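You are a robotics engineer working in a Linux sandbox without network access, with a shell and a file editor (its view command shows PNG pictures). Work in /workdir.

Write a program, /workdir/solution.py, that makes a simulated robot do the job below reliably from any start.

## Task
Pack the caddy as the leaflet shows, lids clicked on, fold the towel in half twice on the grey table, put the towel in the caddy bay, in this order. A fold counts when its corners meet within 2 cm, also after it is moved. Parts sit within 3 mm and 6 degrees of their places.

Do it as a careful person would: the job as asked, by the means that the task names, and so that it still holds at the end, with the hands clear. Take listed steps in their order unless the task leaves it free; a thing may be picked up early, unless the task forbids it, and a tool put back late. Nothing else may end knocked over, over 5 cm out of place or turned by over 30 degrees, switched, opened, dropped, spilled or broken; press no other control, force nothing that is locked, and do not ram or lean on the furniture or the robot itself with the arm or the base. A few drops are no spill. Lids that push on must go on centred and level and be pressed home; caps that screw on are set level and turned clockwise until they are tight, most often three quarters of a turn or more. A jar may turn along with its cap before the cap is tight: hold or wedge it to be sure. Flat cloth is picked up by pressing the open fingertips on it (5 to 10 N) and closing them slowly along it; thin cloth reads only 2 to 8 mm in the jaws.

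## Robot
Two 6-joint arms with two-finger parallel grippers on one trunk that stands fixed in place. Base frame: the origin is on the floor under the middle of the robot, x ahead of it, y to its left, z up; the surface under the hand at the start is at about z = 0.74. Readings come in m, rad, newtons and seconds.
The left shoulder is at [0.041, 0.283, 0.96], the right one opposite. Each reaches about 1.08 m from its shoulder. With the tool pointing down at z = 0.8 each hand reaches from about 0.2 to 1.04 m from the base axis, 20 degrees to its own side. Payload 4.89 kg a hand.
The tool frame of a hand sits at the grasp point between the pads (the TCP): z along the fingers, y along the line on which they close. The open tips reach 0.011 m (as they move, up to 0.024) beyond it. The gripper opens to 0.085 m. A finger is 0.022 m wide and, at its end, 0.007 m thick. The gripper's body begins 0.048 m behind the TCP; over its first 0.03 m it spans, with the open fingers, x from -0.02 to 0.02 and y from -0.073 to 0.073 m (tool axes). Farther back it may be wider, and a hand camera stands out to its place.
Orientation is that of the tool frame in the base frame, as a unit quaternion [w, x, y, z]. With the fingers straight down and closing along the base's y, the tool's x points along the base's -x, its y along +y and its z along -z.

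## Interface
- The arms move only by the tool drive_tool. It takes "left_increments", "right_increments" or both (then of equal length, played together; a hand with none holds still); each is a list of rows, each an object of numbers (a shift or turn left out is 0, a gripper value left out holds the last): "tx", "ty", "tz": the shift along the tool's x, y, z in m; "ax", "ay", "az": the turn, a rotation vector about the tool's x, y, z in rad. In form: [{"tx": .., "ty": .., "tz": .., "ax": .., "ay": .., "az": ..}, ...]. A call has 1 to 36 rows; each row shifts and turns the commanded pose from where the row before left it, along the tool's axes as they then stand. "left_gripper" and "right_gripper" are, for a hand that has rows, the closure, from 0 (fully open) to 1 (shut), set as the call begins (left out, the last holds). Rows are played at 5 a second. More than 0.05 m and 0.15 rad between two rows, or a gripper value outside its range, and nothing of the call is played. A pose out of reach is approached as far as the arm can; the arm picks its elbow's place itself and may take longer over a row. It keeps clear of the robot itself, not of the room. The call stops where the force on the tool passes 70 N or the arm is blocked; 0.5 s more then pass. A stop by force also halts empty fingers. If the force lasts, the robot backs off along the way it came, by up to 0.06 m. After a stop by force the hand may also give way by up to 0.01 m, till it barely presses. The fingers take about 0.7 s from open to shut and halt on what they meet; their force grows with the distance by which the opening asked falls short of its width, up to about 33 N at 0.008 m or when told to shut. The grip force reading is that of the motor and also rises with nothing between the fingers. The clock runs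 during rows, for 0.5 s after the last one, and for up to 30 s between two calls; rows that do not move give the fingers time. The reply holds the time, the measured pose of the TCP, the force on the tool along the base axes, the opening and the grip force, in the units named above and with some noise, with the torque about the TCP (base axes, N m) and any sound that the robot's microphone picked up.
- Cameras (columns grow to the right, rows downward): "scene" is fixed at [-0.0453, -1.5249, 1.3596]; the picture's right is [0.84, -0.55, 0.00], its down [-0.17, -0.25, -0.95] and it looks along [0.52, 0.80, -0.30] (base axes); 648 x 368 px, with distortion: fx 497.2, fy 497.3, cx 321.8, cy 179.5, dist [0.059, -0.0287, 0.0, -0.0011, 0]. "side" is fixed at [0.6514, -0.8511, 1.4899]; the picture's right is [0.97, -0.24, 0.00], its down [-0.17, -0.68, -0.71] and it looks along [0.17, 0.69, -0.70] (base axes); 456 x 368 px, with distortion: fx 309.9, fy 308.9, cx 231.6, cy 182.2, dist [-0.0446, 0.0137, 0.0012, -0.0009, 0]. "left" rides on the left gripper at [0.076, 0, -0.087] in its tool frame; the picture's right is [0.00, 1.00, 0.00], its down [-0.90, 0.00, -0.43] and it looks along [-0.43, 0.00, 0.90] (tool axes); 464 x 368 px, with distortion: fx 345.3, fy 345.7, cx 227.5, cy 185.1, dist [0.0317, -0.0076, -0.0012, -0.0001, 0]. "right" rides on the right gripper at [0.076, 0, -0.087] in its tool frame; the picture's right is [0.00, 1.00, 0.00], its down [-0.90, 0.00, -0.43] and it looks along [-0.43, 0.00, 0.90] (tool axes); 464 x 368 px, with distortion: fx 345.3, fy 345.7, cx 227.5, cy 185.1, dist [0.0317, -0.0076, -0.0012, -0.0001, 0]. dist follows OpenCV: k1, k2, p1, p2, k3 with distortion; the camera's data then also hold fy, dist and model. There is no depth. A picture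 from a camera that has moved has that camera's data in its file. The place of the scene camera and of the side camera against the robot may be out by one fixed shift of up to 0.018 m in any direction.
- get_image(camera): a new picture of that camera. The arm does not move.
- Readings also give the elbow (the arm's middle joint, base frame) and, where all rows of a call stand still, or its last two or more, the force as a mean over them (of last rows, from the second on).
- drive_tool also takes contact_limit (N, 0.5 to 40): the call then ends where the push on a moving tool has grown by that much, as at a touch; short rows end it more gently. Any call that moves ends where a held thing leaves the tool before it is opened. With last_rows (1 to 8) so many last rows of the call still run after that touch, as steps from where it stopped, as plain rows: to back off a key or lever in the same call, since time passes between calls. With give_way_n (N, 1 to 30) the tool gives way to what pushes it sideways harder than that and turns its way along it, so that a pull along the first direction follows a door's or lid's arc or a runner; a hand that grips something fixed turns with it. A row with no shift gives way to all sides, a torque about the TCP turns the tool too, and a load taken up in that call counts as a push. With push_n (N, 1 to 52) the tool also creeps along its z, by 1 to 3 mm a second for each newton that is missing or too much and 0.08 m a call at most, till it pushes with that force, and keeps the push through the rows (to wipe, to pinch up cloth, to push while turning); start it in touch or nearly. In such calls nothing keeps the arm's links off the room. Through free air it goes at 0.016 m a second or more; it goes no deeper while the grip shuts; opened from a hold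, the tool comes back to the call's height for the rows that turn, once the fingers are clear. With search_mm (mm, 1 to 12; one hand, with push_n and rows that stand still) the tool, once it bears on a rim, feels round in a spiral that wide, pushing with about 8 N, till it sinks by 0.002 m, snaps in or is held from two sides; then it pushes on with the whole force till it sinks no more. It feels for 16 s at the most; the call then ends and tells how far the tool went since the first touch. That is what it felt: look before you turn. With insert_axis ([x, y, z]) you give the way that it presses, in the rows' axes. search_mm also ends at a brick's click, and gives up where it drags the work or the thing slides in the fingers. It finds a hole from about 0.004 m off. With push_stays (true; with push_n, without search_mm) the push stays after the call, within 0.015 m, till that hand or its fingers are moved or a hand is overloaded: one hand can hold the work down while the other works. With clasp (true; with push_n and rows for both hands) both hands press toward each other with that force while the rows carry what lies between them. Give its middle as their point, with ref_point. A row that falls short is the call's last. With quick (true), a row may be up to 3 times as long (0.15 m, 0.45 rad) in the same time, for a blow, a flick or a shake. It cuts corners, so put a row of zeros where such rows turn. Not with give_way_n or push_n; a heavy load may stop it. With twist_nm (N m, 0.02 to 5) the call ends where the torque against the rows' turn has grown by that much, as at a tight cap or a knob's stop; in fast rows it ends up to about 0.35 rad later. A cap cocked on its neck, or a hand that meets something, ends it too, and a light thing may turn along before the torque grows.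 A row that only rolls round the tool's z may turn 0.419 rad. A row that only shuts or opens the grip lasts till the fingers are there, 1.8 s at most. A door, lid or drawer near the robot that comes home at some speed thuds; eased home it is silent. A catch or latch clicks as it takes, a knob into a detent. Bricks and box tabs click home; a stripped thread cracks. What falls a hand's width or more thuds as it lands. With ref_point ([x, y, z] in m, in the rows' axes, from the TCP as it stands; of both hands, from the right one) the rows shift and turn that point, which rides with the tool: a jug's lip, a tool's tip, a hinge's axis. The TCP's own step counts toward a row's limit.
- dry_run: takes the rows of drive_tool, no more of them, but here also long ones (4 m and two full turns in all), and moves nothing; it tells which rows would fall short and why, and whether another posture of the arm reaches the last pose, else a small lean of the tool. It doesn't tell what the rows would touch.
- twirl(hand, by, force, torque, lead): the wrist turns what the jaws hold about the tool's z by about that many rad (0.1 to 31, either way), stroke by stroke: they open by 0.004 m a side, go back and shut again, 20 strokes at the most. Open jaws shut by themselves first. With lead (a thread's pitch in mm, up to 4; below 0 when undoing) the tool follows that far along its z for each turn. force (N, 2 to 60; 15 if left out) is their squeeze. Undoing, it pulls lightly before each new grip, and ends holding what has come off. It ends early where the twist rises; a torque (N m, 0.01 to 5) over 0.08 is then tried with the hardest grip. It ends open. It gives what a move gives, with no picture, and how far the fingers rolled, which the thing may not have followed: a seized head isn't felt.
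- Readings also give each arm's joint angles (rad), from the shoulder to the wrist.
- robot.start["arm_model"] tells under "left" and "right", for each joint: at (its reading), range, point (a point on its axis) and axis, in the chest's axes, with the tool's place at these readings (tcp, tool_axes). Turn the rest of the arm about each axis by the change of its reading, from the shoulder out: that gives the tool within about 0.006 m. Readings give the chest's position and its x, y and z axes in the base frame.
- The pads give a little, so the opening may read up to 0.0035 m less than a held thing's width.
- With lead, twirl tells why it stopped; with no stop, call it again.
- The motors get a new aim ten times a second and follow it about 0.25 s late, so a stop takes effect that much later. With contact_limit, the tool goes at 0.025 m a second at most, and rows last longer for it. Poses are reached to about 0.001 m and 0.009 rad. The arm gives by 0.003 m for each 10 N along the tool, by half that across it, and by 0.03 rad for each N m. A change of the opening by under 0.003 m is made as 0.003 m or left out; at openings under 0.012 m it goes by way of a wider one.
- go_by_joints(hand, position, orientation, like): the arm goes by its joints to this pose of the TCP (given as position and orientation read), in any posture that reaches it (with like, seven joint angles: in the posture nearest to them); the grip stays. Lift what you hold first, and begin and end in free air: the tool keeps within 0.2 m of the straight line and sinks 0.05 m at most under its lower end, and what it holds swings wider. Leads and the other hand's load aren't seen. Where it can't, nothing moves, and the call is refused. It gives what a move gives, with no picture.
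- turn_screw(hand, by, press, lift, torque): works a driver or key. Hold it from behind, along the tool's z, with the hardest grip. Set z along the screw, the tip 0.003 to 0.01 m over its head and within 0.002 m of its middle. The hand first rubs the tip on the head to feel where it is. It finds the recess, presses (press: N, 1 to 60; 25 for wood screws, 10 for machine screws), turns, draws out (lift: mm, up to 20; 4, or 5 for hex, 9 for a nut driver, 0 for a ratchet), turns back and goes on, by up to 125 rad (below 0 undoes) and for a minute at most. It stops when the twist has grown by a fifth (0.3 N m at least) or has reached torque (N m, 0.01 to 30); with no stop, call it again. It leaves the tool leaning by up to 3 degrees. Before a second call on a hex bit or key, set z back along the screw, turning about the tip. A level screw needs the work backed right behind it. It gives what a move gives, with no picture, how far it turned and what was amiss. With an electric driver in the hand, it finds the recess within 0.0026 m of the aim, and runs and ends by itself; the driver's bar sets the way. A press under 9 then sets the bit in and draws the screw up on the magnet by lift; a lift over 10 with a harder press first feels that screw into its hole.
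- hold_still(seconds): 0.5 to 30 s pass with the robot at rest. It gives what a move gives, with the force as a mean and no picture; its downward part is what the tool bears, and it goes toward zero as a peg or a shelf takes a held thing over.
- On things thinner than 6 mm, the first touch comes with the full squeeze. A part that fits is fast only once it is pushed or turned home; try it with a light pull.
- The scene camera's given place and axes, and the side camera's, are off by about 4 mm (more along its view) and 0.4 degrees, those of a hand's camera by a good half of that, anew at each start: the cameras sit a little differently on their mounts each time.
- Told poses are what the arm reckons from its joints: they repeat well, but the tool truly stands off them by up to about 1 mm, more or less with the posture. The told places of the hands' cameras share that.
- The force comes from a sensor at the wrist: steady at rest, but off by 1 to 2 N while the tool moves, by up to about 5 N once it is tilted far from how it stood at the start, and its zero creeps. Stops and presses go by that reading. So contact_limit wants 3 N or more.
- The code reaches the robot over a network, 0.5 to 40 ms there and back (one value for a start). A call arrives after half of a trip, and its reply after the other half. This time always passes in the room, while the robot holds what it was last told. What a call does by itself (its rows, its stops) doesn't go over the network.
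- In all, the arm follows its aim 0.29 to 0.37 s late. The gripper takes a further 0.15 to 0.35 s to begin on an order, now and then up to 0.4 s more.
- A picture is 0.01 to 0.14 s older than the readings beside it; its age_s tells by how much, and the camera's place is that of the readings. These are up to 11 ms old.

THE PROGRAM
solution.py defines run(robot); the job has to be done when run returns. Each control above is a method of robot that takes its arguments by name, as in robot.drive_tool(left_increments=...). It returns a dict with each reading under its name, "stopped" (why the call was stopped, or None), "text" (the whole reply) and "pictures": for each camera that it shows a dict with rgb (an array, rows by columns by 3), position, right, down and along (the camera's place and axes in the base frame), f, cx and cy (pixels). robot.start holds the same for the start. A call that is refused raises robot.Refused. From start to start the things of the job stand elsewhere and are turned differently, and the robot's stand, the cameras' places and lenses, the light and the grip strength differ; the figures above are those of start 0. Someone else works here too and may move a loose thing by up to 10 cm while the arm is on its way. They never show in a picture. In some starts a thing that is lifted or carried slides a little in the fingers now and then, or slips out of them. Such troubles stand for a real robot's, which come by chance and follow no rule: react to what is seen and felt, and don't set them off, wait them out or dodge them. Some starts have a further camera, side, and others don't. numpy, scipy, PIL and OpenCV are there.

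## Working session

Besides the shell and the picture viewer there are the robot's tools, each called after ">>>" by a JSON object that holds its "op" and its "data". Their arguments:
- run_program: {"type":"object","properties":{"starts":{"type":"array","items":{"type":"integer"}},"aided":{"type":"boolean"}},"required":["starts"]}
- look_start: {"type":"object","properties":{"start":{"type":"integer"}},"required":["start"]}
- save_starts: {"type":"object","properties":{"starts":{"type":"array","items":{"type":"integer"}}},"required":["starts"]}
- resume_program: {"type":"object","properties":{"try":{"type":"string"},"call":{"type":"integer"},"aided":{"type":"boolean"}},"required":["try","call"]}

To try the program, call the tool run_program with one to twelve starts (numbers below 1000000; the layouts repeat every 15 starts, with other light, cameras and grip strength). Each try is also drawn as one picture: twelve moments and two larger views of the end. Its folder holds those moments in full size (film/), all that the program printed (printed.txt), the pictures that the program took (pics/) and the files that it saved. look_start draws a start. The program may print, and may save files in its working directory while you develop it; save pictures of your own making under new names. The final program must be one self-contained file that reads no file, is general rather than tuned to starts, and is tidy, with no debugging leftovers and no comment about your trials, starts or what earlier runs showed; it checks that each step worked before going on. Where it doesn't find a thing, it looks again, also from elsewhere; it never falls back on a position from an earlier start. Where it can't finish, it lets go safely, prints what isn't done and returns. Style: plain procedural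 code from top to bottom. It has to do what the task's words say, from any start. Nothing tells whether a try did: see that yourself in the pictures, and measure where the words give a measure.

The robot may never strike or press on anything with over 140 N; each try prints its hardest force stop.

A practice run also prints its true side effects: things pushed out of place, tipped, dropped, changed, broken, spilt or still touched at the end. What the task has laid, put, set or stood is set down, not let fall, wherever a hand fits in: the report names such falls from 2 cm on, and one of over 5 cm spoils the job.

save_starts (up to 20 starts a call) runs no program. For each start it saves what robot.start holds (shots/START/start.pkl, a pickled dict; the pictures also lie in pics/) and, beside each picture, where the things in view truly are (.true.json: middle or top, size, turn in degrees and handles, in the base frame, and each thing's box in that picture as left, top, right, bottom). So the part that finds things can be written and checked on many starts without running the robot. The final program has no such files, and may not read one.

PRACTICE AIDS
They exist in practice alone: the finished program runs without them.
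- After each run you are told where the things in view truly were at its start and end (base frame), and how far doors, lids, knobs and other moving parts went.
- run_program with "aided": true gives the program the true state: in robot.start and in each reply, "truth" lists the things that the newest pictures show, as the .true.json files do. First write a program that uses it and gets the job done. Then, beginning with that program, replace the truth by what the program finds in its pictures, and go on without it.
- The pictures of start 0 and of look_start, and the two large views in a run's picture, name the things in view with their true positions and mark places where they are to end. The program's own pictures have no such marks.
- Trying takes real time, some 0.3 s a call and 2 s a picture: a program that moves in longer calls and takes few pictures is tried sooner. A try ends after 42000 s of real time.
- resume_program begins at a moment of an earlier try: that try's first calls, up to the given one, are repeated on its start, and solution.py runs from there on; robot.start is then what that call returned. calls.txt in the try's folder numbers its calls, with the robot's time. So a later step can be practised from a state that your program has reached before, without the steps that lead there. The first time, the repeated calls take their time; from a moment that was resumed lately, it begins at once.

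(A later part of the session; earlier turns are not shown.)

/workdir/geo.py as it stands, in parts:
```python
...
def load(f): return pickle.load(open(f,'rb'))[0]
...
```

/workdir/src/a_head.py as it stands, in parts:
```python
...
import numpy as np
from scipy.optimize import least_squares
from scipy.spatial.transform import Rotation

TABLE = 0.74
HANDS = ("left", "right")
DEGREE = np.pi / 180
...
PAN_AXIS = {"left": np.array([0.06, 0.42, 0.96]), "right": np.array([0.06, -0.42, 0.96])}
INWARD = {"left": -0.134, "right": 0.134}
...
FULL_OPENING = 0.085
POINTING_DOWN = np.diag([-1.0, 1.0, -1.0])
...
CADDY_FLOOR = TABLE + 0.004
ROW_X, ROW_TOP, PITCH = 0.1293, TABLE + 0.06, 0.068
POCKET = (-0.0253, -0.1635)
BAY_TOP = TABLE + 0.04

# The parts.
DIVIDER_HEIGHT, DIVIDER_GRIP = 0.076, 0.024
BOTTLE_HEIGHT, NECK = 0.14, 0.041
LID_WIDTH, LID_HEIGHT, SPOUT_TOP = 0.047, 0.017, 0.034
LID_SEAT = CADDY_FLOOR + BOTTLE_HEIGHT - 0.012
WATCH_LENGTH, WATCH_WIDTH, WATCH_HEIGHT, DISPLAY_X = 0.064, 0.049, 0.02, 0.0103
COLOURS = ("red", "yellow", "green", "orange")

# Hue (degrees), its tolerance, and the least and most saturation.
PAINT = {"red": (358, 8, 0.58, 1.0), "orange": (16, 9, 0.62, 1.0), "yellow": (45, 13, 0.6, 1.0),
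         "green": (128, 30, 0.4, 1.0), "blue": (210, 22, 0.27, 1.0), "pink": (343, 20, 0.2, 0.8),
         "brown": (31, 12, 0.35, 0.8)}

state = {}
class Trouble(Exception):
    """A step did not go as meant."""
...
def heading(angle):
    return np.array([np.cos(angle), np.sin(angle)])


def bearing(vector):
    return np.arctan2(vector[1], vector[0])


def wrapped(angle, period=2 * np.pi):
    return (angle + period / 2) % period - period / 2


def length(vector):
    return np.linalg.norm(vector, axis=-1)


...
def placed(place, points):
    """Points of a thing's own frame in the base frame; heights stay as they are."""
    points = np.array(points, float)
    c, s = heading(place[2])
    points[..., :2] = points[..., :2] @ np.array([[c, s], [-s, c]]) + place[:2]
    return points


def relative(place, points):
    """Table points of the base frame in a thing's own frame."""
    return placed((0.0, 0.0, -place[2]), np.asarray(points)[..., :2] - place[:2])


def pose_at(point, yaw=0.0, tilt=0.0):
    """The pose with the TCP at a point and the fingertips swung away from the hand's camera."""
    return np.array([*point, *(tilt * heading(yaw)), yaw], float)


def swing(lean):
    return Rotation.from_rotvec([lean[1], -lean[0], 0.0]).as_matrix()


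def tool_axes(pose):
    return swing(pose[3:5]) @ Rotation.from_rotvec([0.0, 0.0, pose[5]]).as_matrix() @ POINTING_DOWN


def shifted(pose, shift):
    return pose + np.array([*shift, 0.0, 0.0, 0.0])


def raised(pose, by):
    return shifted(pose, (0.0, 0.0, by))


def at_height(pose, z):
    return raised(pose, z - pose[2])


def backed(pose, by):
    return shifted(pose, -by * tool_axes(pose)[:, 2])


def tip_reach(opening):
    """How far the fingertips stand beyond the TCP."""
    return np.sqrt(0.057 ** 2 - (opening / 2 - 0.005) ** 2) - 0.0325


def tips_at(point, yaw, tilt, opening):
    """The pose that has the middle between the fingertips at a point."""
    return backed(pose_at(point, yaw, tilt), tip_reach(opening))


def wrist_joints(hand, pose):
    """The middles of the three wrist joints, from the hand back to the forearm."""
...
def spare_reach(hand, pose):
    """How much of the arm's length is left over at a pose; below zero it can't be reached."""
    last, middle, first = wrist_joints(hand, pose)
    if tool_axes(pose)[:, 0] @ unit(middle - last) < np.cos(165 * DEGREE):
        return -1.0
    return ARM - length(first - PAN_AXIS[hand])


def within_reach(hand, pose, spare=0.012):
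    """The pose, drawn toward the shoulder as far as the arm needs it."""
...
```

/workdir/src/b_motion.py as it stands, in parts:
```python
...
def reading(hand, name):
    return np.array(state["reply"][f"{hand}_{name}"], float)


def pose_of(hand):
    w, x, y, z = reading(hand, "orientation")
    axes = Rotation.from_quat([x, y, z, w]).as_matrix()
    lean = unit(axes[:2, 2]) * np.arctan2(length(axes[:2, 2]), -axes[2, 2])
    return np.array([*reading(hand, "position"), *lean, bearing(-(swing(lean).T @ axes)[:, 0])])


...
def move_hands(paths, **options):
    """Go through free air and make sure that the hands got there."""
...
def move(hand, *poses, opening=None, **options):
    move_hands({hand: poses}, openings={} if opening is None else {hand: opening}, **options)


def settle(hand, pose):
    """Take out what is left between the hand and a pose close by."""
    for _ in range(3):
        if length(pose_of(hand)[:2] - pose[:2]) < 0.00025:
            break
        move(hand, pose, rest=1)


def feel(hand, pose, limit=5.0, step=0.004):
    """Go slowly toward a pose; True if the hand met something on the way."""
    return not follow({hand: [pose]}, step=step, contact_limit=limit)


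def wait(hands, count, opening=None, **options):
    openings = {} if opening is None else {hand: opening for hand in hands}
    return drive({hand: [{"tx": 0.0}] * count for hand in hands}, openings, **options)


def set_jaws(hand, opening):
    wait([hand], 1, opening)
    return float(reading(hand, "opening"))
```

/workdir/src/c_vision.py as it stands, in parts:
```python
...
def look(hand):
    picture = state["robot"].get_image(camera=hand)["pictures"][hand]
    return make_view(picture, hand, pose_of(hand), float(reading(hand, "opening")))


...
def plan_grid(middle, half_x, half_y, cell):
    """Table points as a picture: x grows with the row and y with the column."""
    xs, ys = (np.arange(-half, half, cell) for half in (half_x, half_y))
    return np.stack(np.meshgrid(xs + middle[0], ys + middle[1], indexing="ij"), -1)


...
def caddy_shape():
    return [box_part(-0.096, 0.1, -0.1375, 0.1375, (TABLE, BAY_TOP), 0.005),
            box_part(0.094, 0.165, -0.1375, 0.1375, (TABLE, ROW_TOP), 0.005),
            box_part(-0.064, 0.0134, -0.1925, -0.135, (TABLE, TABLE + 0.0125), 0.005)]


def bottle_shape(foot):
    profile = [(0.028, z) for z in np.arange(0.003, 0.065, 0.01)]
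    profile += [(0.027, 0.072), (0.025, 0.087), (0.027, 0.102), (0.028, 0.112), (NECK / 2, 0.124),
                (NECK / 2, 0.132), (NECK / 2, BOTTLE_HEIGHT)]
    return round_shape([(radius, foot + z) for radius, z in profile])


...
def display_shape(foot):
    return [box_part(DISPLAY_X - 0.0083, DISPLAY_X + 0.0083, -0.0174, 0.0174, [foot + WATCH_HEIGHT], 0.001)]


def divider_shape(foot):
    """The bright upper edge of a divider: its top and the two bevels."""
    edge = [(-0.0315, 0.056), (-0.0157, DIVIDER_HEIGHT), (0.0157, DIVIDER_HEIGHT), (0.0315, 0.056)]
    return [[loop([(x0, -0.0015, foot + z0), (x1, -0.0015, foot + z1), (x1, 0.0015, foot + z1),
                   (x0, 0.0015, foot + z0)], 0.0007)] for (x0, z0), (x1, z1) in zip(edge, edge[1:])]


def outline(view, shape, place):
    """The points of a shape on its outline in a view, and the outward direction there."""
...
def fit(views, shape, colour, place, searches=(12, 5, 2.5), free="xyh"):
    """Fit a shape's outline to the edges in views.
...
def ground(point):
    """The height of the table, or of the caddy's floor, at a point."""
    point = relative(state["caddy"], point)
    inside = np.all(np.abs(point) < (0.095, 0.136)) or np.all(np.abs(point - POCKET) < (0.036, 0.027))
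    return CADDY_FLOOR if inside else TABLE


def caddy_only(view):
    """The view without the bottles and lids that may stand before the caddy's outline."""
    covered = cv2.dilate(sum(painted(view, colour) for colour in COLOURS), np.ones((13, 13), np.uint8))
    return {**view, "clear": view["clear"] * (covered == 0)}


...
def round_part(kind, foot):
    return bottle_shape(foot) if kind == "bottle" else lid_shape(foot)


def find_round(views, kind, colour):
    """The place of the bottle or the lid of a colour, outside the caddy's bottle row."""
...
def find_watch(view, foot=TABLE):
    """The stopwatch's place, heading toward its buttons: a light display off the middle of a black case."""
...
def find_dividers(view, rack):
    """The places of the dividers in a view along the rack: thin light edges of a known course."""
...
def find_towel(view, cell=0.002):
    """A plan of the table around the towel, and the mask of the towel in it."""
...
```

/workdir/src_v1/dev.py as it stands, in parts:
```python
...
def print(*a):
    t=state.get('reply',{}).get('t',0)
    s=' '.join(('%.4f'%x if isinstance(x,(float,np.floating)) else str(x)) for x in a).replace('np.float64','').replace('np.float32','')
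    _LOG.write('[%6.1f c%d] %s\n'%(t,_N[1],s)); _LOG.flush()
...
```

```bash
cd /workdir; cat > src/d_pack.py <<'E'
# ---------------------------------------------------------------- keeping clear

def obstacles(without=None):
    """What stands on the table, as rounded upright blocks: x, y, heading, half sides, rounding, top."""
    caddy, rack = state["caddy"], state["rack"]
    parts = [(-0.0945, 0.0, 0.002, 0.1375, BAY_TOP), (0.0, 0.136, 0.096, 0.002, BAY_TOP),
             (0.0, -0.136, 0.096, 0.002, BAY_TOP), (ROW_X, 0.0, 0.0355, 0.1375, ROW_TOP),
             (ROW_X, 0.0, 0.02, PITCH, CADDY_FLOOR + DIVIDER_HEIGHT), (*POCKET, 0.039, 0.03, TABLE + 0.0125)]
    blocks = [(*placed(caddy, part[:2]), caddy[2], *part[2:4], 0.0, part[4]) for part in parts]
    blocks.append((*rack, 0.02, 0.047, 0.0, RACK_TOP))
    blocks += [(rack[0] + 0.1 + behind, rack[1] - 0.075, 0.0, 0.1, 0.225, 0.0, TABLE + height)
               for behind, height in ((0.095, 0.03), (0.12, 0.1), (0.15, 0.3))]
    blocks += [(*place, *SIZES[thing[0]][:3], ground(place) + SIZES[thing[0]][3])
               for thing, place in state["loose"].items() if thing != without]
    for kind, colour in state["stowed"]:
        if kind in ("bottle", "lid"):
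            radius, top = (0.028, CADDY_FLOOR + BOTTLE_HEIGHT) if kind == "bottle" else (0.02, LID_SEAT + SPOUT_TOP)
            blocks.append((*compartment(colour), 0.0, 0.0, radius, top))
    blocks += [(*point, 0.0, 0.0, 0.0, 0.02, TABLE + 0.05) for point in state["towel"]]
    return np.array(blocks)


def beside(blocks, points):
    """How far each point is from each block, seen from above."""
    offsets = points[..., None, :2] - blocks[:, :2]
    sides = np.stack([(offsets * heading(blocks[:, 2] + turn).T).sum(-1) for turn in (0.0, np.pi / 2)], -1)
    return length(np.maximum(np.abs(sides) - blocks[:, 3:5], 0.0)) - blocks[:, 5]


def hand_balls(opening):
    """The hand as balls (x, y, z, radius) in the tool frame; the last eight are the fingertips."""
    tip = tip_reach(opening)
    balls = [(0.0, 0.0, -0.09, 0.042), (0.0, 0.0, -0.14, 0.045), (0.0, 0.0, -0.19, 0.05), (0.0, 0.0, -0.242, 0.065),
             (0.082, 0.0, -0.095, 0.028), (0.045, 0.0, -0.115, 0.02)]
    for side in (-1, 1):
        balls += [(0.0, side * 0.05, -0.063, 0.023), (0.0, side * (opening / 4 + 0.031), -0.036, 0.017),
                  (0.0, side * (opening / 2 + 0.01), tip - 0.032, 0.013)]
    balls += [(x, side * (opening / 2 + 0.0035), tip - z, 0.005) for side in (-1, 1) for x in (-0.007, 0.007)
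              for z in (0.004, 0.016)]
    return np.array(balls)


def clearance(blocks, hand, pose, opening):
    """The least room between the hand with its wrist and the things or the table."""
    balls = hand_balls(opening)
    points = np.vstack([wrist_joints(hand, pose)[1:], pose[:3] + balls[:, :3] @ tool_axes(pose).T])
    radii = np.array([0.065, 0.075, *balls[:, 3]])
    level, above = beside(blocks, points), points[:, 2:] - blocks[:, 6]
    apart = np.where((level > 0) & (above > 0), np.hypot(level, above), np.maximum(level, above)).min(1)
    return min((apart - radii).min(), (points[:, 2] - radii - TABLE)[:-8].min())


def least_heights(poses, margin):
    """How high the TCP has to be at each pose for the hand and its load to pass over everything."""
    held = state["held"]
    blocks = obstacles(held["thing"])
    balls = np.vstack([hand_balls(held["width"])[:-4], held["load"]])
    offsets = balls[:, :3] @ np.swapaxes(tool_axes(poses), 1, 2)
    near = beside(blocks, poses[:, None, :3] + offsets) < balls[:, 3:] + margin
    under = np.array([*balls[:-1, 3], 0.0]) - offsets[..., 2]
    return np.maximum((np.where(near, blocks[:, 6], 0.0).max(-1) + under).max(-1), TABLE + under[:, -1]) + 0.012


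def carry(goal):
    """Take what a hand holds to a pose: low over the table, and round the things rather than over them."""
    hand = state["held"]["hand"]
    start = pose_of(hand)

    def poses_at(points):
        gone, left = length(points - start[:2]), length(points - goal[:2])
        poses = start + np.outer(gone / (gone + left + 1e-9), goal - start)
        poses[:, :2] = points
        return poses

    grid = plan_grid((start + goal) / 2, *(np.abs(goal - start)[:2] / 2 + 0.16), 0.01)
    points = grid.reshape(-1, 2)
    heights = np.concatenate([least_heights(poses_at(line), 0.02) for line in grid])
    too_far = length(points - PAN_AXIS[hand][:2]) - length(np.array([start, goal])[:, :2] - PAN_AXIS[hand][:2]).max()
    toll = 40 * (heights - heights.min()) + 100 * np.maximum(too_far, 0) + 100 * np.maximum(0.66 - points[:, 0], 0)
    first, last = (np.argmin(length(points - pose[:2])) for pose in (start, goal))
    links = cKDTree(points).query_pairs(0.015, output_type="ndarray").T
    costs = length(points[links[0]] - points[links[1]]) * (1 + toll[links].mean(0))
    onward = dijkstra(coo_matrix((costs, links), shape=(len(points),) * 2), False, last, True)[1]
    way = [first]
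    while way[-1] != last:
        way.append(onward[way[-1]])
    way = np.array([start[:2]] * 3 + list(points[way[1:-1]]) + [goal[:2]] * 3)
    poses = poses_at(np.vstack([start[:2], uniform_filter1d(way, 5, axis=0, mode="nearest")[1:-1], goal[:2]]))
    heights = maximum_filter1d(least_heights(poses, 0.008), 3)
    heights[-1] = max(heights[-1], goal[2])
    apart = length(poses[:, None, :2] - poses[:, :2])
    poses[:, 2] = (heights - 2 * apart).max(1)
    move(hand, *(within_reach(hand, pose, 0.004) for pose in [*poses[:-1:2], poses[-1]]), step=0.03, rest=1)
    if abs(reading(hand, "opening") - state["held"]["width"]) > 0.006:
        state["held"] = None
        raise Trouble("what the hand held slipped out of the fingers")


def travel(hand, goal, height=0.96, **options):
    """Take an empty hand to a pose by way of a height at which it clears everything."""
    here = pose_of(hand)
    ways = [within_reach(hand, at_height(pose, height)) for pose in (here, goal) if pose[2] < height - 0.005]
    move(hand, *ways, goal, **options)


def overview_pose(hand):
    return pose_at((0.62, 0.30, 1.2), -35 * DEGREE, 5 * DEGREE) if hand == "left" else pose_at((0.7, -0.4, 1.2))


# ---------------------------------------------------------------- taking stock

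def lookouts():
    """Poses from which the right hand's camera sees the table, part by part."""
    return [pose_at((x, y, z), yaw * DEGREE, tilt * DEGREE) for x, y, z, yaw, tilt in (
        (0.70, -0.45, 1.2, 0, 0), (0.74, -0.16, 1.18, 0, 10), (0.72, -0.66, 1.18, 0, 5), (0.84, -0.3, 1.1, 20, 10),
        (0.66, -0.08, 1.15, 35, 10), (0.6, -0.35, 1.25, 0, -10))]


def search_for(name, finder, first=()):
    """Look from one pose after another until the finder makes out its thing."""
    for pose in [*first, *lookouts()]:
        travel("right", within_reach("right", pose), rest=1, opening=FULL_OPENING)
        found = finder(look("right"))
        if found is not None:
            return found
    raise Trouble(f"can't find the {name}")


def above_caddy(yaw=0.0):
    middle = placed(state["caddy"], (0.04, -0.01))
    return pose_at((*(middle - 0.04 * heading(yaw)), 1.1), yaw)


def calibrate():
    """See the caddy from three sides and from close by, and learn from it how the right camera sits."""
    views = []
    for pose in (above_caddy(np.pi / 2), above_caddy(), above_caddy(-np.pi / 2),
                 pose_at((*placed(state["caddy"], (0.1, 0.0)), 0.97), -np.pi / 2),
                 pose_at((*placed(state["caddy"], (0.1, 0.0)), 0.97), state["caddy"][2])):
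        move("right", pose, rest=2)
        views.append(look("right"))
    place, _, share = fit(views, caddy_shape(), "blue", state["caddy"], (12, 6, 3, 2), "xyhm")
    if share < 0.6:
        state["mount"]["right"] = np.zeros(6)
        raise Trouble("the views of the caddy don't agree")
    state["caddy"] = place


def track_caddy(view):
    """Make sure, as far as a view shows it, that the caddy stands where it was; a good view measures it anew."""
    view = caddy_only(view)
    shown = len(outline(view, caddy_shape(), state["caddy"])[0])
    place, _, share = fit([view], caddy_shape(), "blue", state["caddy"], (8, 4, 2.5))
    note("track", place - state["caddy"], shown, share)
    if shown > 25 and share < 0.3:
        raise Trouble("the caddy isn't where it was seen")
    if shown > 60 and share > 0.75:
        state["caddy"] = place


def refind_caddy():
    state["caddy"] = search_for("caddy", find_caddy, [above_caddy()])


def locate(things):
    """Look over the table until the things are seen, noting all that lies about; gives those that were."""
    views, seen = [look("left")], set()
    towel = find_towel(views[0], 0.025)
    if towel is not None:
        state["towel"] = towel
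    for pose in lookouts()[1:]:
        travel("right", within_reach("right", pose), rest=1, opening=FULL_OPENING)
        views = [look("right"), *views[-2:]]
        for thing in [(kind, colour) for kind in ("bottle", "lid") for colour in COLOURS] + [WATCH]:
            if thing not in state["stowed"] | seen:
                place = find_watch(views[0]) if thing == WATCH else find_round(views, *thing)
                if place is not None:
                    state["loose"][thing] = place
                    seen.add(thing)
        if seen.issuperset(things):
            break
    return [thing for thing in things if thing in seen]


# ---------------------------------------------------------------- dividers

def holding_divider(place, above=0.0):
    """The pose of the hand that holds an upright divider by its faces."""
    return tips_at((*place[:2], CADDY_FLOOR + DIVIDER_HEIGHT - DIVIDER_GRIP + above), place[2], 15 * DEGREE, 0.003)


def racked_dividers():
    rack = state["rack"]
    side_view = pose_at((*placed(rack, (-0.02, 0.0)), 0.94), rack[2] - np.pi / 2)
    travel("right", within_reach("right", side_view), rest=2, opening=FULL_OPENING)
    return find_dividers(look("right"), rack)


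def pick_divider(place):
    """Take a divider out of the rack and lift it clear of the others."""
    grasp = holding_divider(place)
    move("right", within_reach("right", at_height(grasp, 0.94)), raised(grasp, 0.04), opening=0.02, rest=1)
    again, _, share = fit([look("right")], divider_shape(CADDY_FLOOR), "light", place, (4, 2.5), "y")
    if share < 0.35 or length(again[:2] - place[:2]) > 0.002:
        raise Trouble("the divider isn't where it was seen")
    if feel("right", grasp, 6.0):
        raise Trouble("the fingers met something over the rack")
    settle("right", grasp)
    if not 0.0005 < set_jaws("right", 0.0) < 0.006:
        set_jaws("right", 0.02)
        raise Trouble("missed the divider")
    state["held"] = {"hand": "right", "thing": DIVIDER, "opening": 0.016, "groove": place}
    move("right", raised(grasp, 0.03), within_reach("right", raised(grasp, 0.088), 0.004), step=0.02)


def lower_divider(seat, rim):
    """Feel the held divider into the slot at a place, whose rim has this height, and let it go there."""
    entry = rim - CADDY_FLOOR
    for aside in ((0, 0), (-2, 0), (2, 0), (-4, 0), (4, 0), (0, -1.7), (0, 1.7), (-6, 0), (6, 0)):
        place = (*placed(seat, np.array(aside) / 1000), seat[2])
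        move("right", at_height(pose_of("right"), holding_divider(place, entry + 0.008)[2]),
             holding_divider(place, entry + 0.008), rest=1)
        settle("right", holding_divider(place, entry + 0.008))
        feel("right", holding_divider(place, entry - 0.012), 6.0, 0.002)
        note("divider at", aside, (pose_of("right") - holding_divider(seat, entry))[:3] * 1000, reading("right", "force"))
        if pose_of("right")[2] < holding_divider(place, entry - 0.0045)[2]:
            break
    else:
        raise Trouble("the divider doesn't enter its slot")
    feel("right", holding_divider(place, -0.006), 10.0, 0.005)
    if pose_of("right")[2] > holding_divider(seat, 0.0015)[2]:
        wait(["right"], 10, push_n=20, insert_axis=[float(value) for value in -tool_axes(pose_of("right"))[2]])
    short = pose_of("right")[2] - holding_divider(seat)[2]
    note("divider short", short, reading("right", "force"))
    if short > 0.012:
        raise Trouble("the divider sticks in its slot")
    release()
    move("right", at_height(pose_of("right"), 0.87))
    return short


def insert_divider(y):
    dividers = racked_dividers()
    if not dividers:
        state["rack"] = search_for("rack", find_rack)
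        raise Trouble("no divider seen in the rack")
    pick_divider(dividers[0])

    def seat():
        return np.array([*placed(state["caddy"], (ROW_X, y)), state["caddy"][2]])

    move("right", holding_divider(seat(), 0.088), holding_divider(seat(), 0.072), step=0.025, rest=1)
    track_caddy(look("right"))
    if lower_divider(seat(), ROW_TOP) > 0.0015:
        top = tips_at((*seat()[:2], CADDY_FLOOR + DIVIDER_HEIGHT), seat()[2], 0.0, 0.0)
        move("right", raised(top, 0.02), opening=0.0, rest=3)
        feel("right", raised(top, -0.006), 8.0, 0.002)
        note("divider top", pose_of("right")[2] - top[2])
        if pose_of("right")[2] > top[2] + 0.002:
            wait(["right"], 10, push_n=30)


# ---------------------------------------------------------------- picking up and setting down

def name_of(thing):
    return " ".join(thing[::-1])


def grasp_for(thing, place, yaw, tilt):
    """The pose that grasps a thing, the opening to come with and the width to be found."""
    point = place[:2]
    if thing[0] == "bottle":
        opening, width = 0.06, NECK
        ahead, z = 0.009 * np.sin(tilt), 0.127 + 0.009 * np.sin(tilt) ** 2
    elif thing[0] == "lid":
        opening, width = 0.066, LID_WIDTH
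        ahead, z = 0.012 * np.sin(tilt), 0.003 + 0.011 * np.sin(tilt)
    elif abs(wrapped(yaw - place[2], np.pi)) < np.pi / 4:
        opening, width = 0.066, WATCH_WIDTH
        ahead, z = 0.0, 0.003 + 0.011 * abs(np.sin(tilt))
    else:
        opening, width = 0.078, WATCH_LENGTH
        ahead, z = 0.0, 0.0145
    return tips_at((*(point + ahead * heading(yaw)), ground(place) + z), yaw, tilt, width), opening, width


def plan_grasp(thing):
    """The cost, hand, yaw and tilt of the best grasp on a thing, and whether it can go into the caddy so."""
    place, blocks, plans = state["loose"][thing], obstacles(thing), []
    for hand in HANDS:
        outward = bearing(place[:2] - PAN_AXIS[hand][:2]) - INWARD[hand]
        if thing == WATCH:
            ways = [(wrapped(place[2] + k * np.pi / 2), tilt) for k in range(4)
                    for tilt in ((0,) if k % 2 else (0, 10, 20, 30, 40, -10, -20, -30, -40))]
        else:
            ways = [(outward + turn * DEGREE, tilt) for turn in range(-90, 91, 15) for tilt in range(0, 66, 8)]
        for yaw, tilt in ways:
            pose, opening, width = grasp_for(thing, place, yaw, tilt * DEGREE)
            spare = min(spare_reach(hand, pose), spare_reach(hand, backed(pose, 0.045)))
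            if spare < 0.005 or abs(yaw) > 150 * DEGREE:
                continue
            room = min(clearance(blocks, hand, backed(pose, back), opening) for back in (0.0, 0.025, 0.05))
            direct = hand == "right" and {"bottle": tilt <= 40, "lid": tilt == 0,
                                          "stopwatch": width == WATCH_LENGTH}[thing[0]]
            cost = (abs(tilt) + 10 * abs(yaw - outward) + 100 * (not direct) + 2000 * max(0.0, 0.016 - spare)
                    + 3000 * max(0.0, 0.015 - room) + 40000 * max(0.0, 0.004 - room))
            plans.append((cost, hand, yaw, tilt * DEGREE, direct))
    return min(plans, default=(np.inf, None, 0.0, 0.0, False))


def sight(view, thing):
    """A thing's place from close by, or None if it isn't about where it was."""
    place = state["loose"][thing]
    if thing == WATCH:
        fitted, _, share = fit([view], display_shape(ground(place)), "light", place, (12, 6, 2.5))
        return fitted if share > 0.7 else find_watch(view, ground(place))
    fitted, _, share = fit([view], round_part(thing[0], ground(place)), thing[1], place, (24, 10, 4, 2.5), "xy")
    return fitted if share > 0.25 else find_round([view], *thing)


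def close_on(hand, thing, place, yaw, tilt, opening=None):
    """Come down on a thing from just above it and grip it."""
    grasp, usual, width = grasp_for(thing, place, yaw, tilt)
    opening = opening or usual
    move(hand, backed(grasp, 0.035), opening=opening)
    if feel(hand, grasp, 5.0, 0.005):
        move(hand, backed(grasp, 0.045))
        raise Trouble(f"the fingers met something at the {name_of(thing)}")
    settle(hand, grasp)
    if not -0.0055 < set_jaws(hand, width - 0.008) - width < 0.006:
        set_jaws(hand, opening)
        move(hand, backed(grasp, 0.045))
        raise Trouble(f"missed the {name_of(thing)}")
    foot = (np.array([*place[:2], ground(place)]) - grasp[:3]) @ tool_axes(grasp)
    state["held"] = {"hand": hand, "thing": thing, "width": width, "opening": opening, "turn": yaw - place[2],
                     "tilt": tilt, "load": (*foot, np.hypot(*SIZES[thing[0]][:2]) + SIZES[thing[0]][2])}


def pick(thing):
    """Grasp a thing; True if it can go into the caddy in that grip."""
    for _ in range(4):
        _, hand, yaw, tilt, direct = plan_grasp(thing)
        if hand is None:
            raise Trouble(f"the {name_of(thing)} is out of reach")
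        other = HANDS[hand == "left"]
        if length((pose_of(other) - overview_pose(other))[:3]) > 0.01:
            travel(other, overview_pose(other))
        travel(hand, backed(grasp_for(thing, state["loose"][thing], yaw, tilt)[0], 0.045), opening=0.08, rest=1)
        place = sight(look(hand), thing)
        if place is None:
            raise Trouble(f"the {name_of(thing)} isn't where it was seen")
        change, state["loose"][thing] = place - state["loose"][thing], place
        if length(change[:2]) < 0.012 and abs(wrapped(change[2])) < 0.15:
            close_on(hand, thing, place, yaw + wrapped(change[2]), tilt)
            return direct
    raise Trouble(f"the {name_of(thing)} doesn't stay in place")


def release(opening=None):
    held, state["held"] = state["held"], None
    set_jaws(held["hand"], opening or held["opening"])
    state["loose"].pop(held["thing"], None)


def put_down():
    """Set what a hand holds on a free spot where the right hand can take it from straight above."""
    hand, thing, tilt = (state["held"][key] for key in ("hand", "thing", "tilt"))
    blocks = obstacles(thing)
    spots = plan_grid(placed(state["caddy"], (0.03, 0.37)), 0.09, 0.2, 0.01).reshape(-1, 2)
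    room = np.minimum(beside(blocks, spots).min(1), 0.1)
    for spot in spots[np.argsort(0.05 * length(spots - state["caddy"][:2]) - room)]:
        yaw = bearing(spot - PAN_AXIS[hand][:2]) - INWARD[hand]
        place = np.array([*spot, wrapped(yaw - state["held"]["turn"]) if thing == WATCH else 0.0])
        pose, opening, _ = grasp_for(thing, place, yaw, tilt)
        if (spare_reach("right", raised(grasp_for(thing, place, 0.0, 0.0)[0], 0.045)) > 0.025 and spot[0] > 0.67
                and spare_reach(hand, raised(pose, 0.1)) > 0.01 and clearance(blocks, hand, pose, opening) > 0.005):
            break
    else:
        raise Trouble("no free spot on the table")
    carry(raised(pose, 0.012))
    feel(hand, raised(pose, -0.015), 4.0)
    release()
    state["loose"][thing] = place
    move(hand, backed(pose_of(hand), 0.05))


def fetch(thing):
    """End with the thing in the right hand, in a grip that suits the caddy."""
    for _ in range(3):
        if pick(thing):
            return
        put_down()
    raise Trouble(f"no good grip on the {name_of(thing)}")


# ---------------------------------------------------------------- bottles, lids and stopwatch

def compartment(colour, aside=(0.0, 0.0)):
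    y = (1.5 - state["order"].index(colour)) * PITCH
    return np.array([*placed(state["caddy"], np.add((ROW_X, y), aside)), state["caddy"][2]])


def stow_bottle(colour):
    thing = ("bottle", colour)
    fetch(thing)
    tilt = state["held"]["tilt"]

    def standing(above=0.0):
        return raised(grasp_for(thing, compartment(colour), state["caddy"][2], tilt)[0], above)

    carry(standing(0.088))
    track_caddy(look("right"))
    move("right", standing(0.086))
    for last in (False, False, True):
        feel("right", standing(-0.008), 4.0, 0.005)
        note("bottle short", pose_of("right")[2] - standing()[2], reading("right", "force"))
        if pose_of("right")[2] > standing(0.015)[2]:
            move("right", standing(0.088), step=0.02)
            raise Trouble("the bottle doesn't go into its compartment")
        release(0.054)
        state["stowed"].add(thing)
        move("right", backed(standing(), 0.045), rest=1)
        place, _, share = fit([look("right")], bottle_shape(CADDY_FLOOR)[-4:], colour, compartment(colour),
                              (14, 5, 2.5), "xy")
        off = relative(compartment(colour), place) * (share > 0.25)
        note("bottle off", off, share)
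        state["mouth"][colour] = off
        if length(off) < 0.0018 or last:
            return
        close_on("right", thing, place, place[2], tilt, 0.054)
        move("right", raised(pose_of("right"), 0.003), standing(0.003), rest=1)
        settle("right", standing(0.003))


def press_lid(mouth):
    """Press a lid home with a fingertip on either side of its spout."""
    top = tips_at((*mouth[:2], LID_SEAT + LID_HEIGHT), mouth[2], 0.0, 0.024)
    move("right", raised(top, 0.01))
    set_jaws("right", 0.024)
    feel("right", raised(top, -0.006), 5.0, 0.002)
    note("lid top", pose_of("right")[2] - top[2], reading("right", "force"))
    for push in (25, 40, 52, 52):
        if "snap" not in state["heard"]:
            wait(["right"], 8, push_n=push)
            note("lid press", push, pose_of("right")[2] - top[2], reading("right", "force"))
    move("right", raised(top, 0.03))


def click_lid(colour):
    thing = ("lid", colour)
    fetch(thing)

    def on_bottle(above=0.0):
        mouth = compartment(colour, state["mouth"][colour])
        return raised(grasp_for(thing, mouth, mouth[2], 0.0)[0], BOTTLE_HEIGHT + above)

    carry(on_bottle(0.02))
    track_caddy(look("right"))
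    move("right", on_bottle(0.008), rest=1)
    settle("right", on_bottle(0.008))
    state["heard"] = ""
    feel("right", on_bottle(-0.018), 6.0, 0.002)
    note("lid touch", pose_of("right")[2] - on_bottle()[2], reading("right", "force"))
    wait(["right"], 6, push_n=16)
    note("lid push", pose_of("right")[2] - on_bottle()[2], reading("right", "force"))
    if not on_bottle(-0.022)[2] < pose_of("right")[2] < on_bottle(-0.005)[2]:
        move("right", on_bottle(0.02), step=0.01)
        raise Trouble("the lid doesn't go onto its bottle")
    release(0.058)
    state["stowed"].add(thing)
    if "snap" not in state["heard"]:
        press_lid(compartment(colour, state["mouth"][colour]))
    if "snap" not in state["heard"]:
        note("NO SNAP")


def stow_watch():
    state["loose"][WATCH] = search_for("stopwatch", find_watch)
    fetch(WATCH)
    turn = wrapped(state["held"]["turn"])

    def pocket(aside=0.0):
        return np.array([*placed(state["caddy"], np.add(POCKET, (0.0, aside))), state["caddy"][2]])

    def lying(above=0.0, aside=0.0):
        return raised(grasp_for(WATCH, pocket(aside), pocket()[2] + turn, 0.0)[0], above)

    carry(lying(0.05, -0.006))
    view, meant = look("right"), pocket(-0.006)
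    track_caddy(view)
    place, _, share = fit([view], display_shape(CADDY_FLOOR + pose_of("right")[2] - lying()[2]), "light", meant,
                          (12, 6, 2.5))
    note("watch in hand", place - meant, share)
    off = np.array([*(meant - place)[:2], 0.0, 0.0, 0.0, meant[2] - place[2]]) * (share > 0.6)
    if not feel("right", lying(0.016, -0.006) + off, 4.0):
        move("right", lying(0.016) + off, rest=1)
        settle("right", lying(0.016) + off)
        feel("right", lying(-0.006) + off, 4.0, 0.003)
    note("watch short", pose_of("right")[2] - lying()[2], reading("right", "force"))
    if pose_of("right")[2] > lying(0.006)[2]:
        move("right", lying(0.05, -0.006), step=0.02)
        raise Trouble("the stopwatch doesn't go into its pocket")
    release()
    move("right", lying(0.06), rest=1)
    state["loose"][WATCH] = pocket()
    place = sight(look("right"), WATCH)
    note("watch off", None if place is None else place - pocket())
    if place is None or length((place - pocket())[:2]) > 0.0025 or abs(wrapped(place[2] - pocket()[2])) > 5 * DEGREE:
        raise Trouble("the stopwatch doesn't lie right in its pocket")


def stow_next(kind, step):
    seen = locate([(kind, colour) for colour in COLOURS if (kind, colour) not in state["stowed"]])
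    if not seen:
        raise Trouble(f"can't find a {kind}")
    step(min(seen, key=lambda thing: plan_grasp(thing)[0])[1])


def let_go():
    """Put whatever a hand holds down in a safe place."""
    try:
        if state["held"] and state["held"]["thing"] == DIVIDER:
            groove = state["held"]["groove"]
            move("right", at_height(pose_of("right"), holding_divider(groove, 0.088)[2]),
                 within_reach("right", holding_divider(groove, 0.088), 0.004), step=0.025)
            lower_divider(groove, RACK_TOP)
        elif state["held"]:
            put_down()
    except Trouble:
        if state["held"]:
            feel(state["held"]["hand"], at_height(pose_of(state["held"]["hand"]), TABLE + 0.02), 4.0)
            release()


def attempt(step, *arguments, tries=5):
    for _ in range(tries):
        try:
            return step(*arguments)
        except Trouble as trouble:
            print("Trying again:", trouble)
            let_go()
            travel("left", overview_pose("left"))
            refind_caddy()
    raise Trouble("gave up after several tries")


def pack():
    move_hands({hand: [at_height(pose_of(hand), 1.1), overview_pose(hand)] for hand in HANDS},
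               openings={hand: FULL_OPENING for hand in HANDS})
    state["caddy"] = search_for("caddy", find_caddy)
    attempt(calibrate)
    behind = pose_at((*placed(state["caddy"], (0.12, 0.02)), 1.05), 0.0, 15 * DEGREE)
    state["rack"] = search_for("rack", find_rack, [behind])
    reading_pose = pose_at((*placed(state["rack"], (-0.08, -0.06)), 1.03), 0.0, 30 * DEGREE)
    state["order"] = search_for("plan on the leaflet", read_leaflet,
                                [reading_pose, shifted(reading_pose, (0.04, -0.06, 0.0))])
    for y in (-PITCH, 0.0, PITCH):
        attempt(insert_divider, y)
    for _ in COLOURS:
        attempt(stow_next, "bottle", stow_bottle)
    for _ in COLOURS:
        attempt(stow_next, "lid", click_lid)
    attempt(stow_watch)


E
python3 - <<'E'
import re
p='/workdir/src/a_head.py'; s=open(p).read()
s=s.replace('''from scipy.optimize import least_squares
''','''from scipy.ndimage import maximum_filter1d, uniform_filter1d
from scipy.optimize import least_squares
from scipy.sparse import coo_matrix
from scipy.sparse.csgraph import dijkstra
from scipy.spatial import cKDTree
''')
s=s.replace('BAY_TOP = TABLE + 0.04\n','BAY_TOP = TABLE + 0.04\nRACK_TOP = TABLE + 0.022\n')
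s=s.replace('''COLOURS = ("red", "yellow", "green", "orange")
''','''COLOURS = ("red", "yellow", "green", "orange")
WATCH, DIVIDER = ("stopwatch", "black"), ("divider", "grey")

# The room that the parts take: half sides, rounding and height.
SIZES = {"bottle": (0.0, 0.0, 0.028, BOTTLE_HEIGHT), "lid": (0.0, 0.0, 0.024, SPOUT_TOP),
         "stopwatch": (0.014, 0.006, 0.018, WATCH_HEIGHT)}
''')
s=s.replace('''def swing(lean):
    return Rotation.from_rotvec([lean[1], -lean[0], 0.0]).as_matrix()


def tool_axes(pose):
    return swing(pose[3:5]) @ Rotation.from_rotvec([0.0, 0.0, pose[5]]).as_matrix() @ POINTING_DOWN
''','''def swing(lean):
    return Rotation.from_rotvec(lean @ [[0.0, -1.0, 0.0], [1.0, 0.0, 0.0]]).as_matrix()


def tool_axes(pose):
    return swing(pose[..., 3:5]) @ Rotation.from_rotvec(pose[..., 5:] * [0.0, 0.0, 1.0]).as_matrix() @ POINTING_DOWN
''')
open(p,'w').write(s)
p='/workdir/src/c_vision.py'; s=open(p).read()
s=s.replace("inside = np.all(np.abs(point) < (0.095, 0.136)) or","inside = np.all(np.abs(point - (0.034, 0.0)) < (0.129, 0.136)) or")
open(p,'w').write(s)
E
cat > src/z_run.py <<'E'
def run(robot):
    state.clear()
    state.update(robot=robot, reply=robot.start, heard="", white={}, mount={hand: np.zeros(6) for hand in HANDS},
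                 loose={}, stowed=set(), mouth={}, towel=[], held=None)
    try:
        pack()
        do_towel()
    except Trouble as trouble:
        print("Not done:", trouble)
E
python3 - <<'E'
import json
T=json.load(open('/workdir/shots/0/pics/000_scene.true.json'))
for t in T['things']: print({k:v for k,v in t.items() if k!='box'})
E
```

```text
{'name': 'training caddy', 'centre': [0.761, -0.401, 0.77], 'size': [0.331, 0.262, 0.06], 'yaw': -96.0, 'tilt': 0, 'foot_top_z': [0.74, 0.8]}
{'name': 'caddy divider', 'centre': [0.965, -0.324, 0.782], 'size': [0.003, 0.063, 0.076], 'yaw': -90.0, 'tilt': 0, 'foot_top_z': [0.744, 0.82]}
{'name': 'caddy divider', 'centre': [0.965, -0.36, 0.782], 'size': [0.003, 0.063, 0.076], 'yaw': -90.0, 'tilt': 0, 'foot_top_z': [0.744, 0.82]}
{'name': 'caddy divider', 'centre': [0.965, -0.396, 0.782], 'size': [0.003, 0.063, 0.076], 'yaw': -90.0, 'tilt': 0, 'foot_top_z': [0.744, 0.82]}
{'name': 'black stopwatch', 'centre': [0.979, -0.491, 0.75], 'size': [0.049, 0.064, 0.02], 'yaw': 51.0, 'tilt': 0, 'foot_top_z': [0.74, 0.76]}
{'name': 'sports bottle', 'centre': [0.974, -0.049, 0.81], 'size': [0.056, 0.056, 0.14], 'yaw': -85.0, 'tilt': 0, 'foot_top_z': [0.74, 0.88]}
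{'name': 'sports bottle', 'centre': [0.888, 0.075, 0.81], 'size': [0.056, 0.056, 0.14], 'yaw': -27.0, 'tilt': 0, 'foot_top_z': [0.74, 0.88]}
{'name': 'sports bottle', 'centre': [0.688, -0.097, 0.81], 'size': [0.056, 0.056, 0.14], 'yaw': 63.0, 'tilt': 0, 'foot_top_z': [0.74, 0.88]}
{'name': 'sports bottle', 'centre': [0.865, -0.153, 0.81], 'size': [0.056, 0.056, 0.14], 'yaw': 165.0, 'tilt': 0, 'foot_top_z': [0.74, 0.88]}
{'name': 'bottle lid', 'centre': [0.695, 0.067, 0.757], 'size': [0.048, 0.047, 0.034], 'yaw': -177.0, 'tilt': 0, 'foot_top_z': [0.74, 0.774]}
{'name': 'bottle lid', 'centre': [0.953, -0.162, 0.757], 'size': [0.048, 0.047, 0.034], 'yaw': 137.0, 'tilt': 0, 'foot_top_z': [0.74, 0.774]}
{'name': 'bottle lid', 'centre': [0.793, 0.036, 0.757], 'size': [0.048, 0.047, 0.034], 'yaw': -35.0, 'tilt': 0, 'foot_top_z': [0.74, 0.774]}
{'name': 'bottle lid', 'centre': [0.786, -0.068, 0.757], 'size': [0.048, 0.047, 0.034], 'yaw': 29.0, 'tilt': 0, 'foot_top_z': [0.74, 0.774]}
{'name': 'towel', 'centre': [0.829, 0.267, 0.755], 'corners': [[0.763, 0.141, 0.749], [0.929, 0.201, 0.76], [0.903, 0.357, 0.743], [0.671, 0.371, 0.743]], 'top_z': 0.796, 'own_corners': [[0.889, 0.351, 0.743], [0.908, 0.199, 0.743], [0.805, 0.199, 0.796], [0.671, 0.371, 0.743]], 'lies_open': 0.42}
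{'name': 'grey table', 'top': [0.945, -0.125, 0.74], 'size': [1.23, 0.68], 'yaw': -90.0}
{'name': 'caddy bay', 'top': [0.73, -0.37, 0.744], 'size': [0.264, 0.182], 'yaw': -96.0}
```

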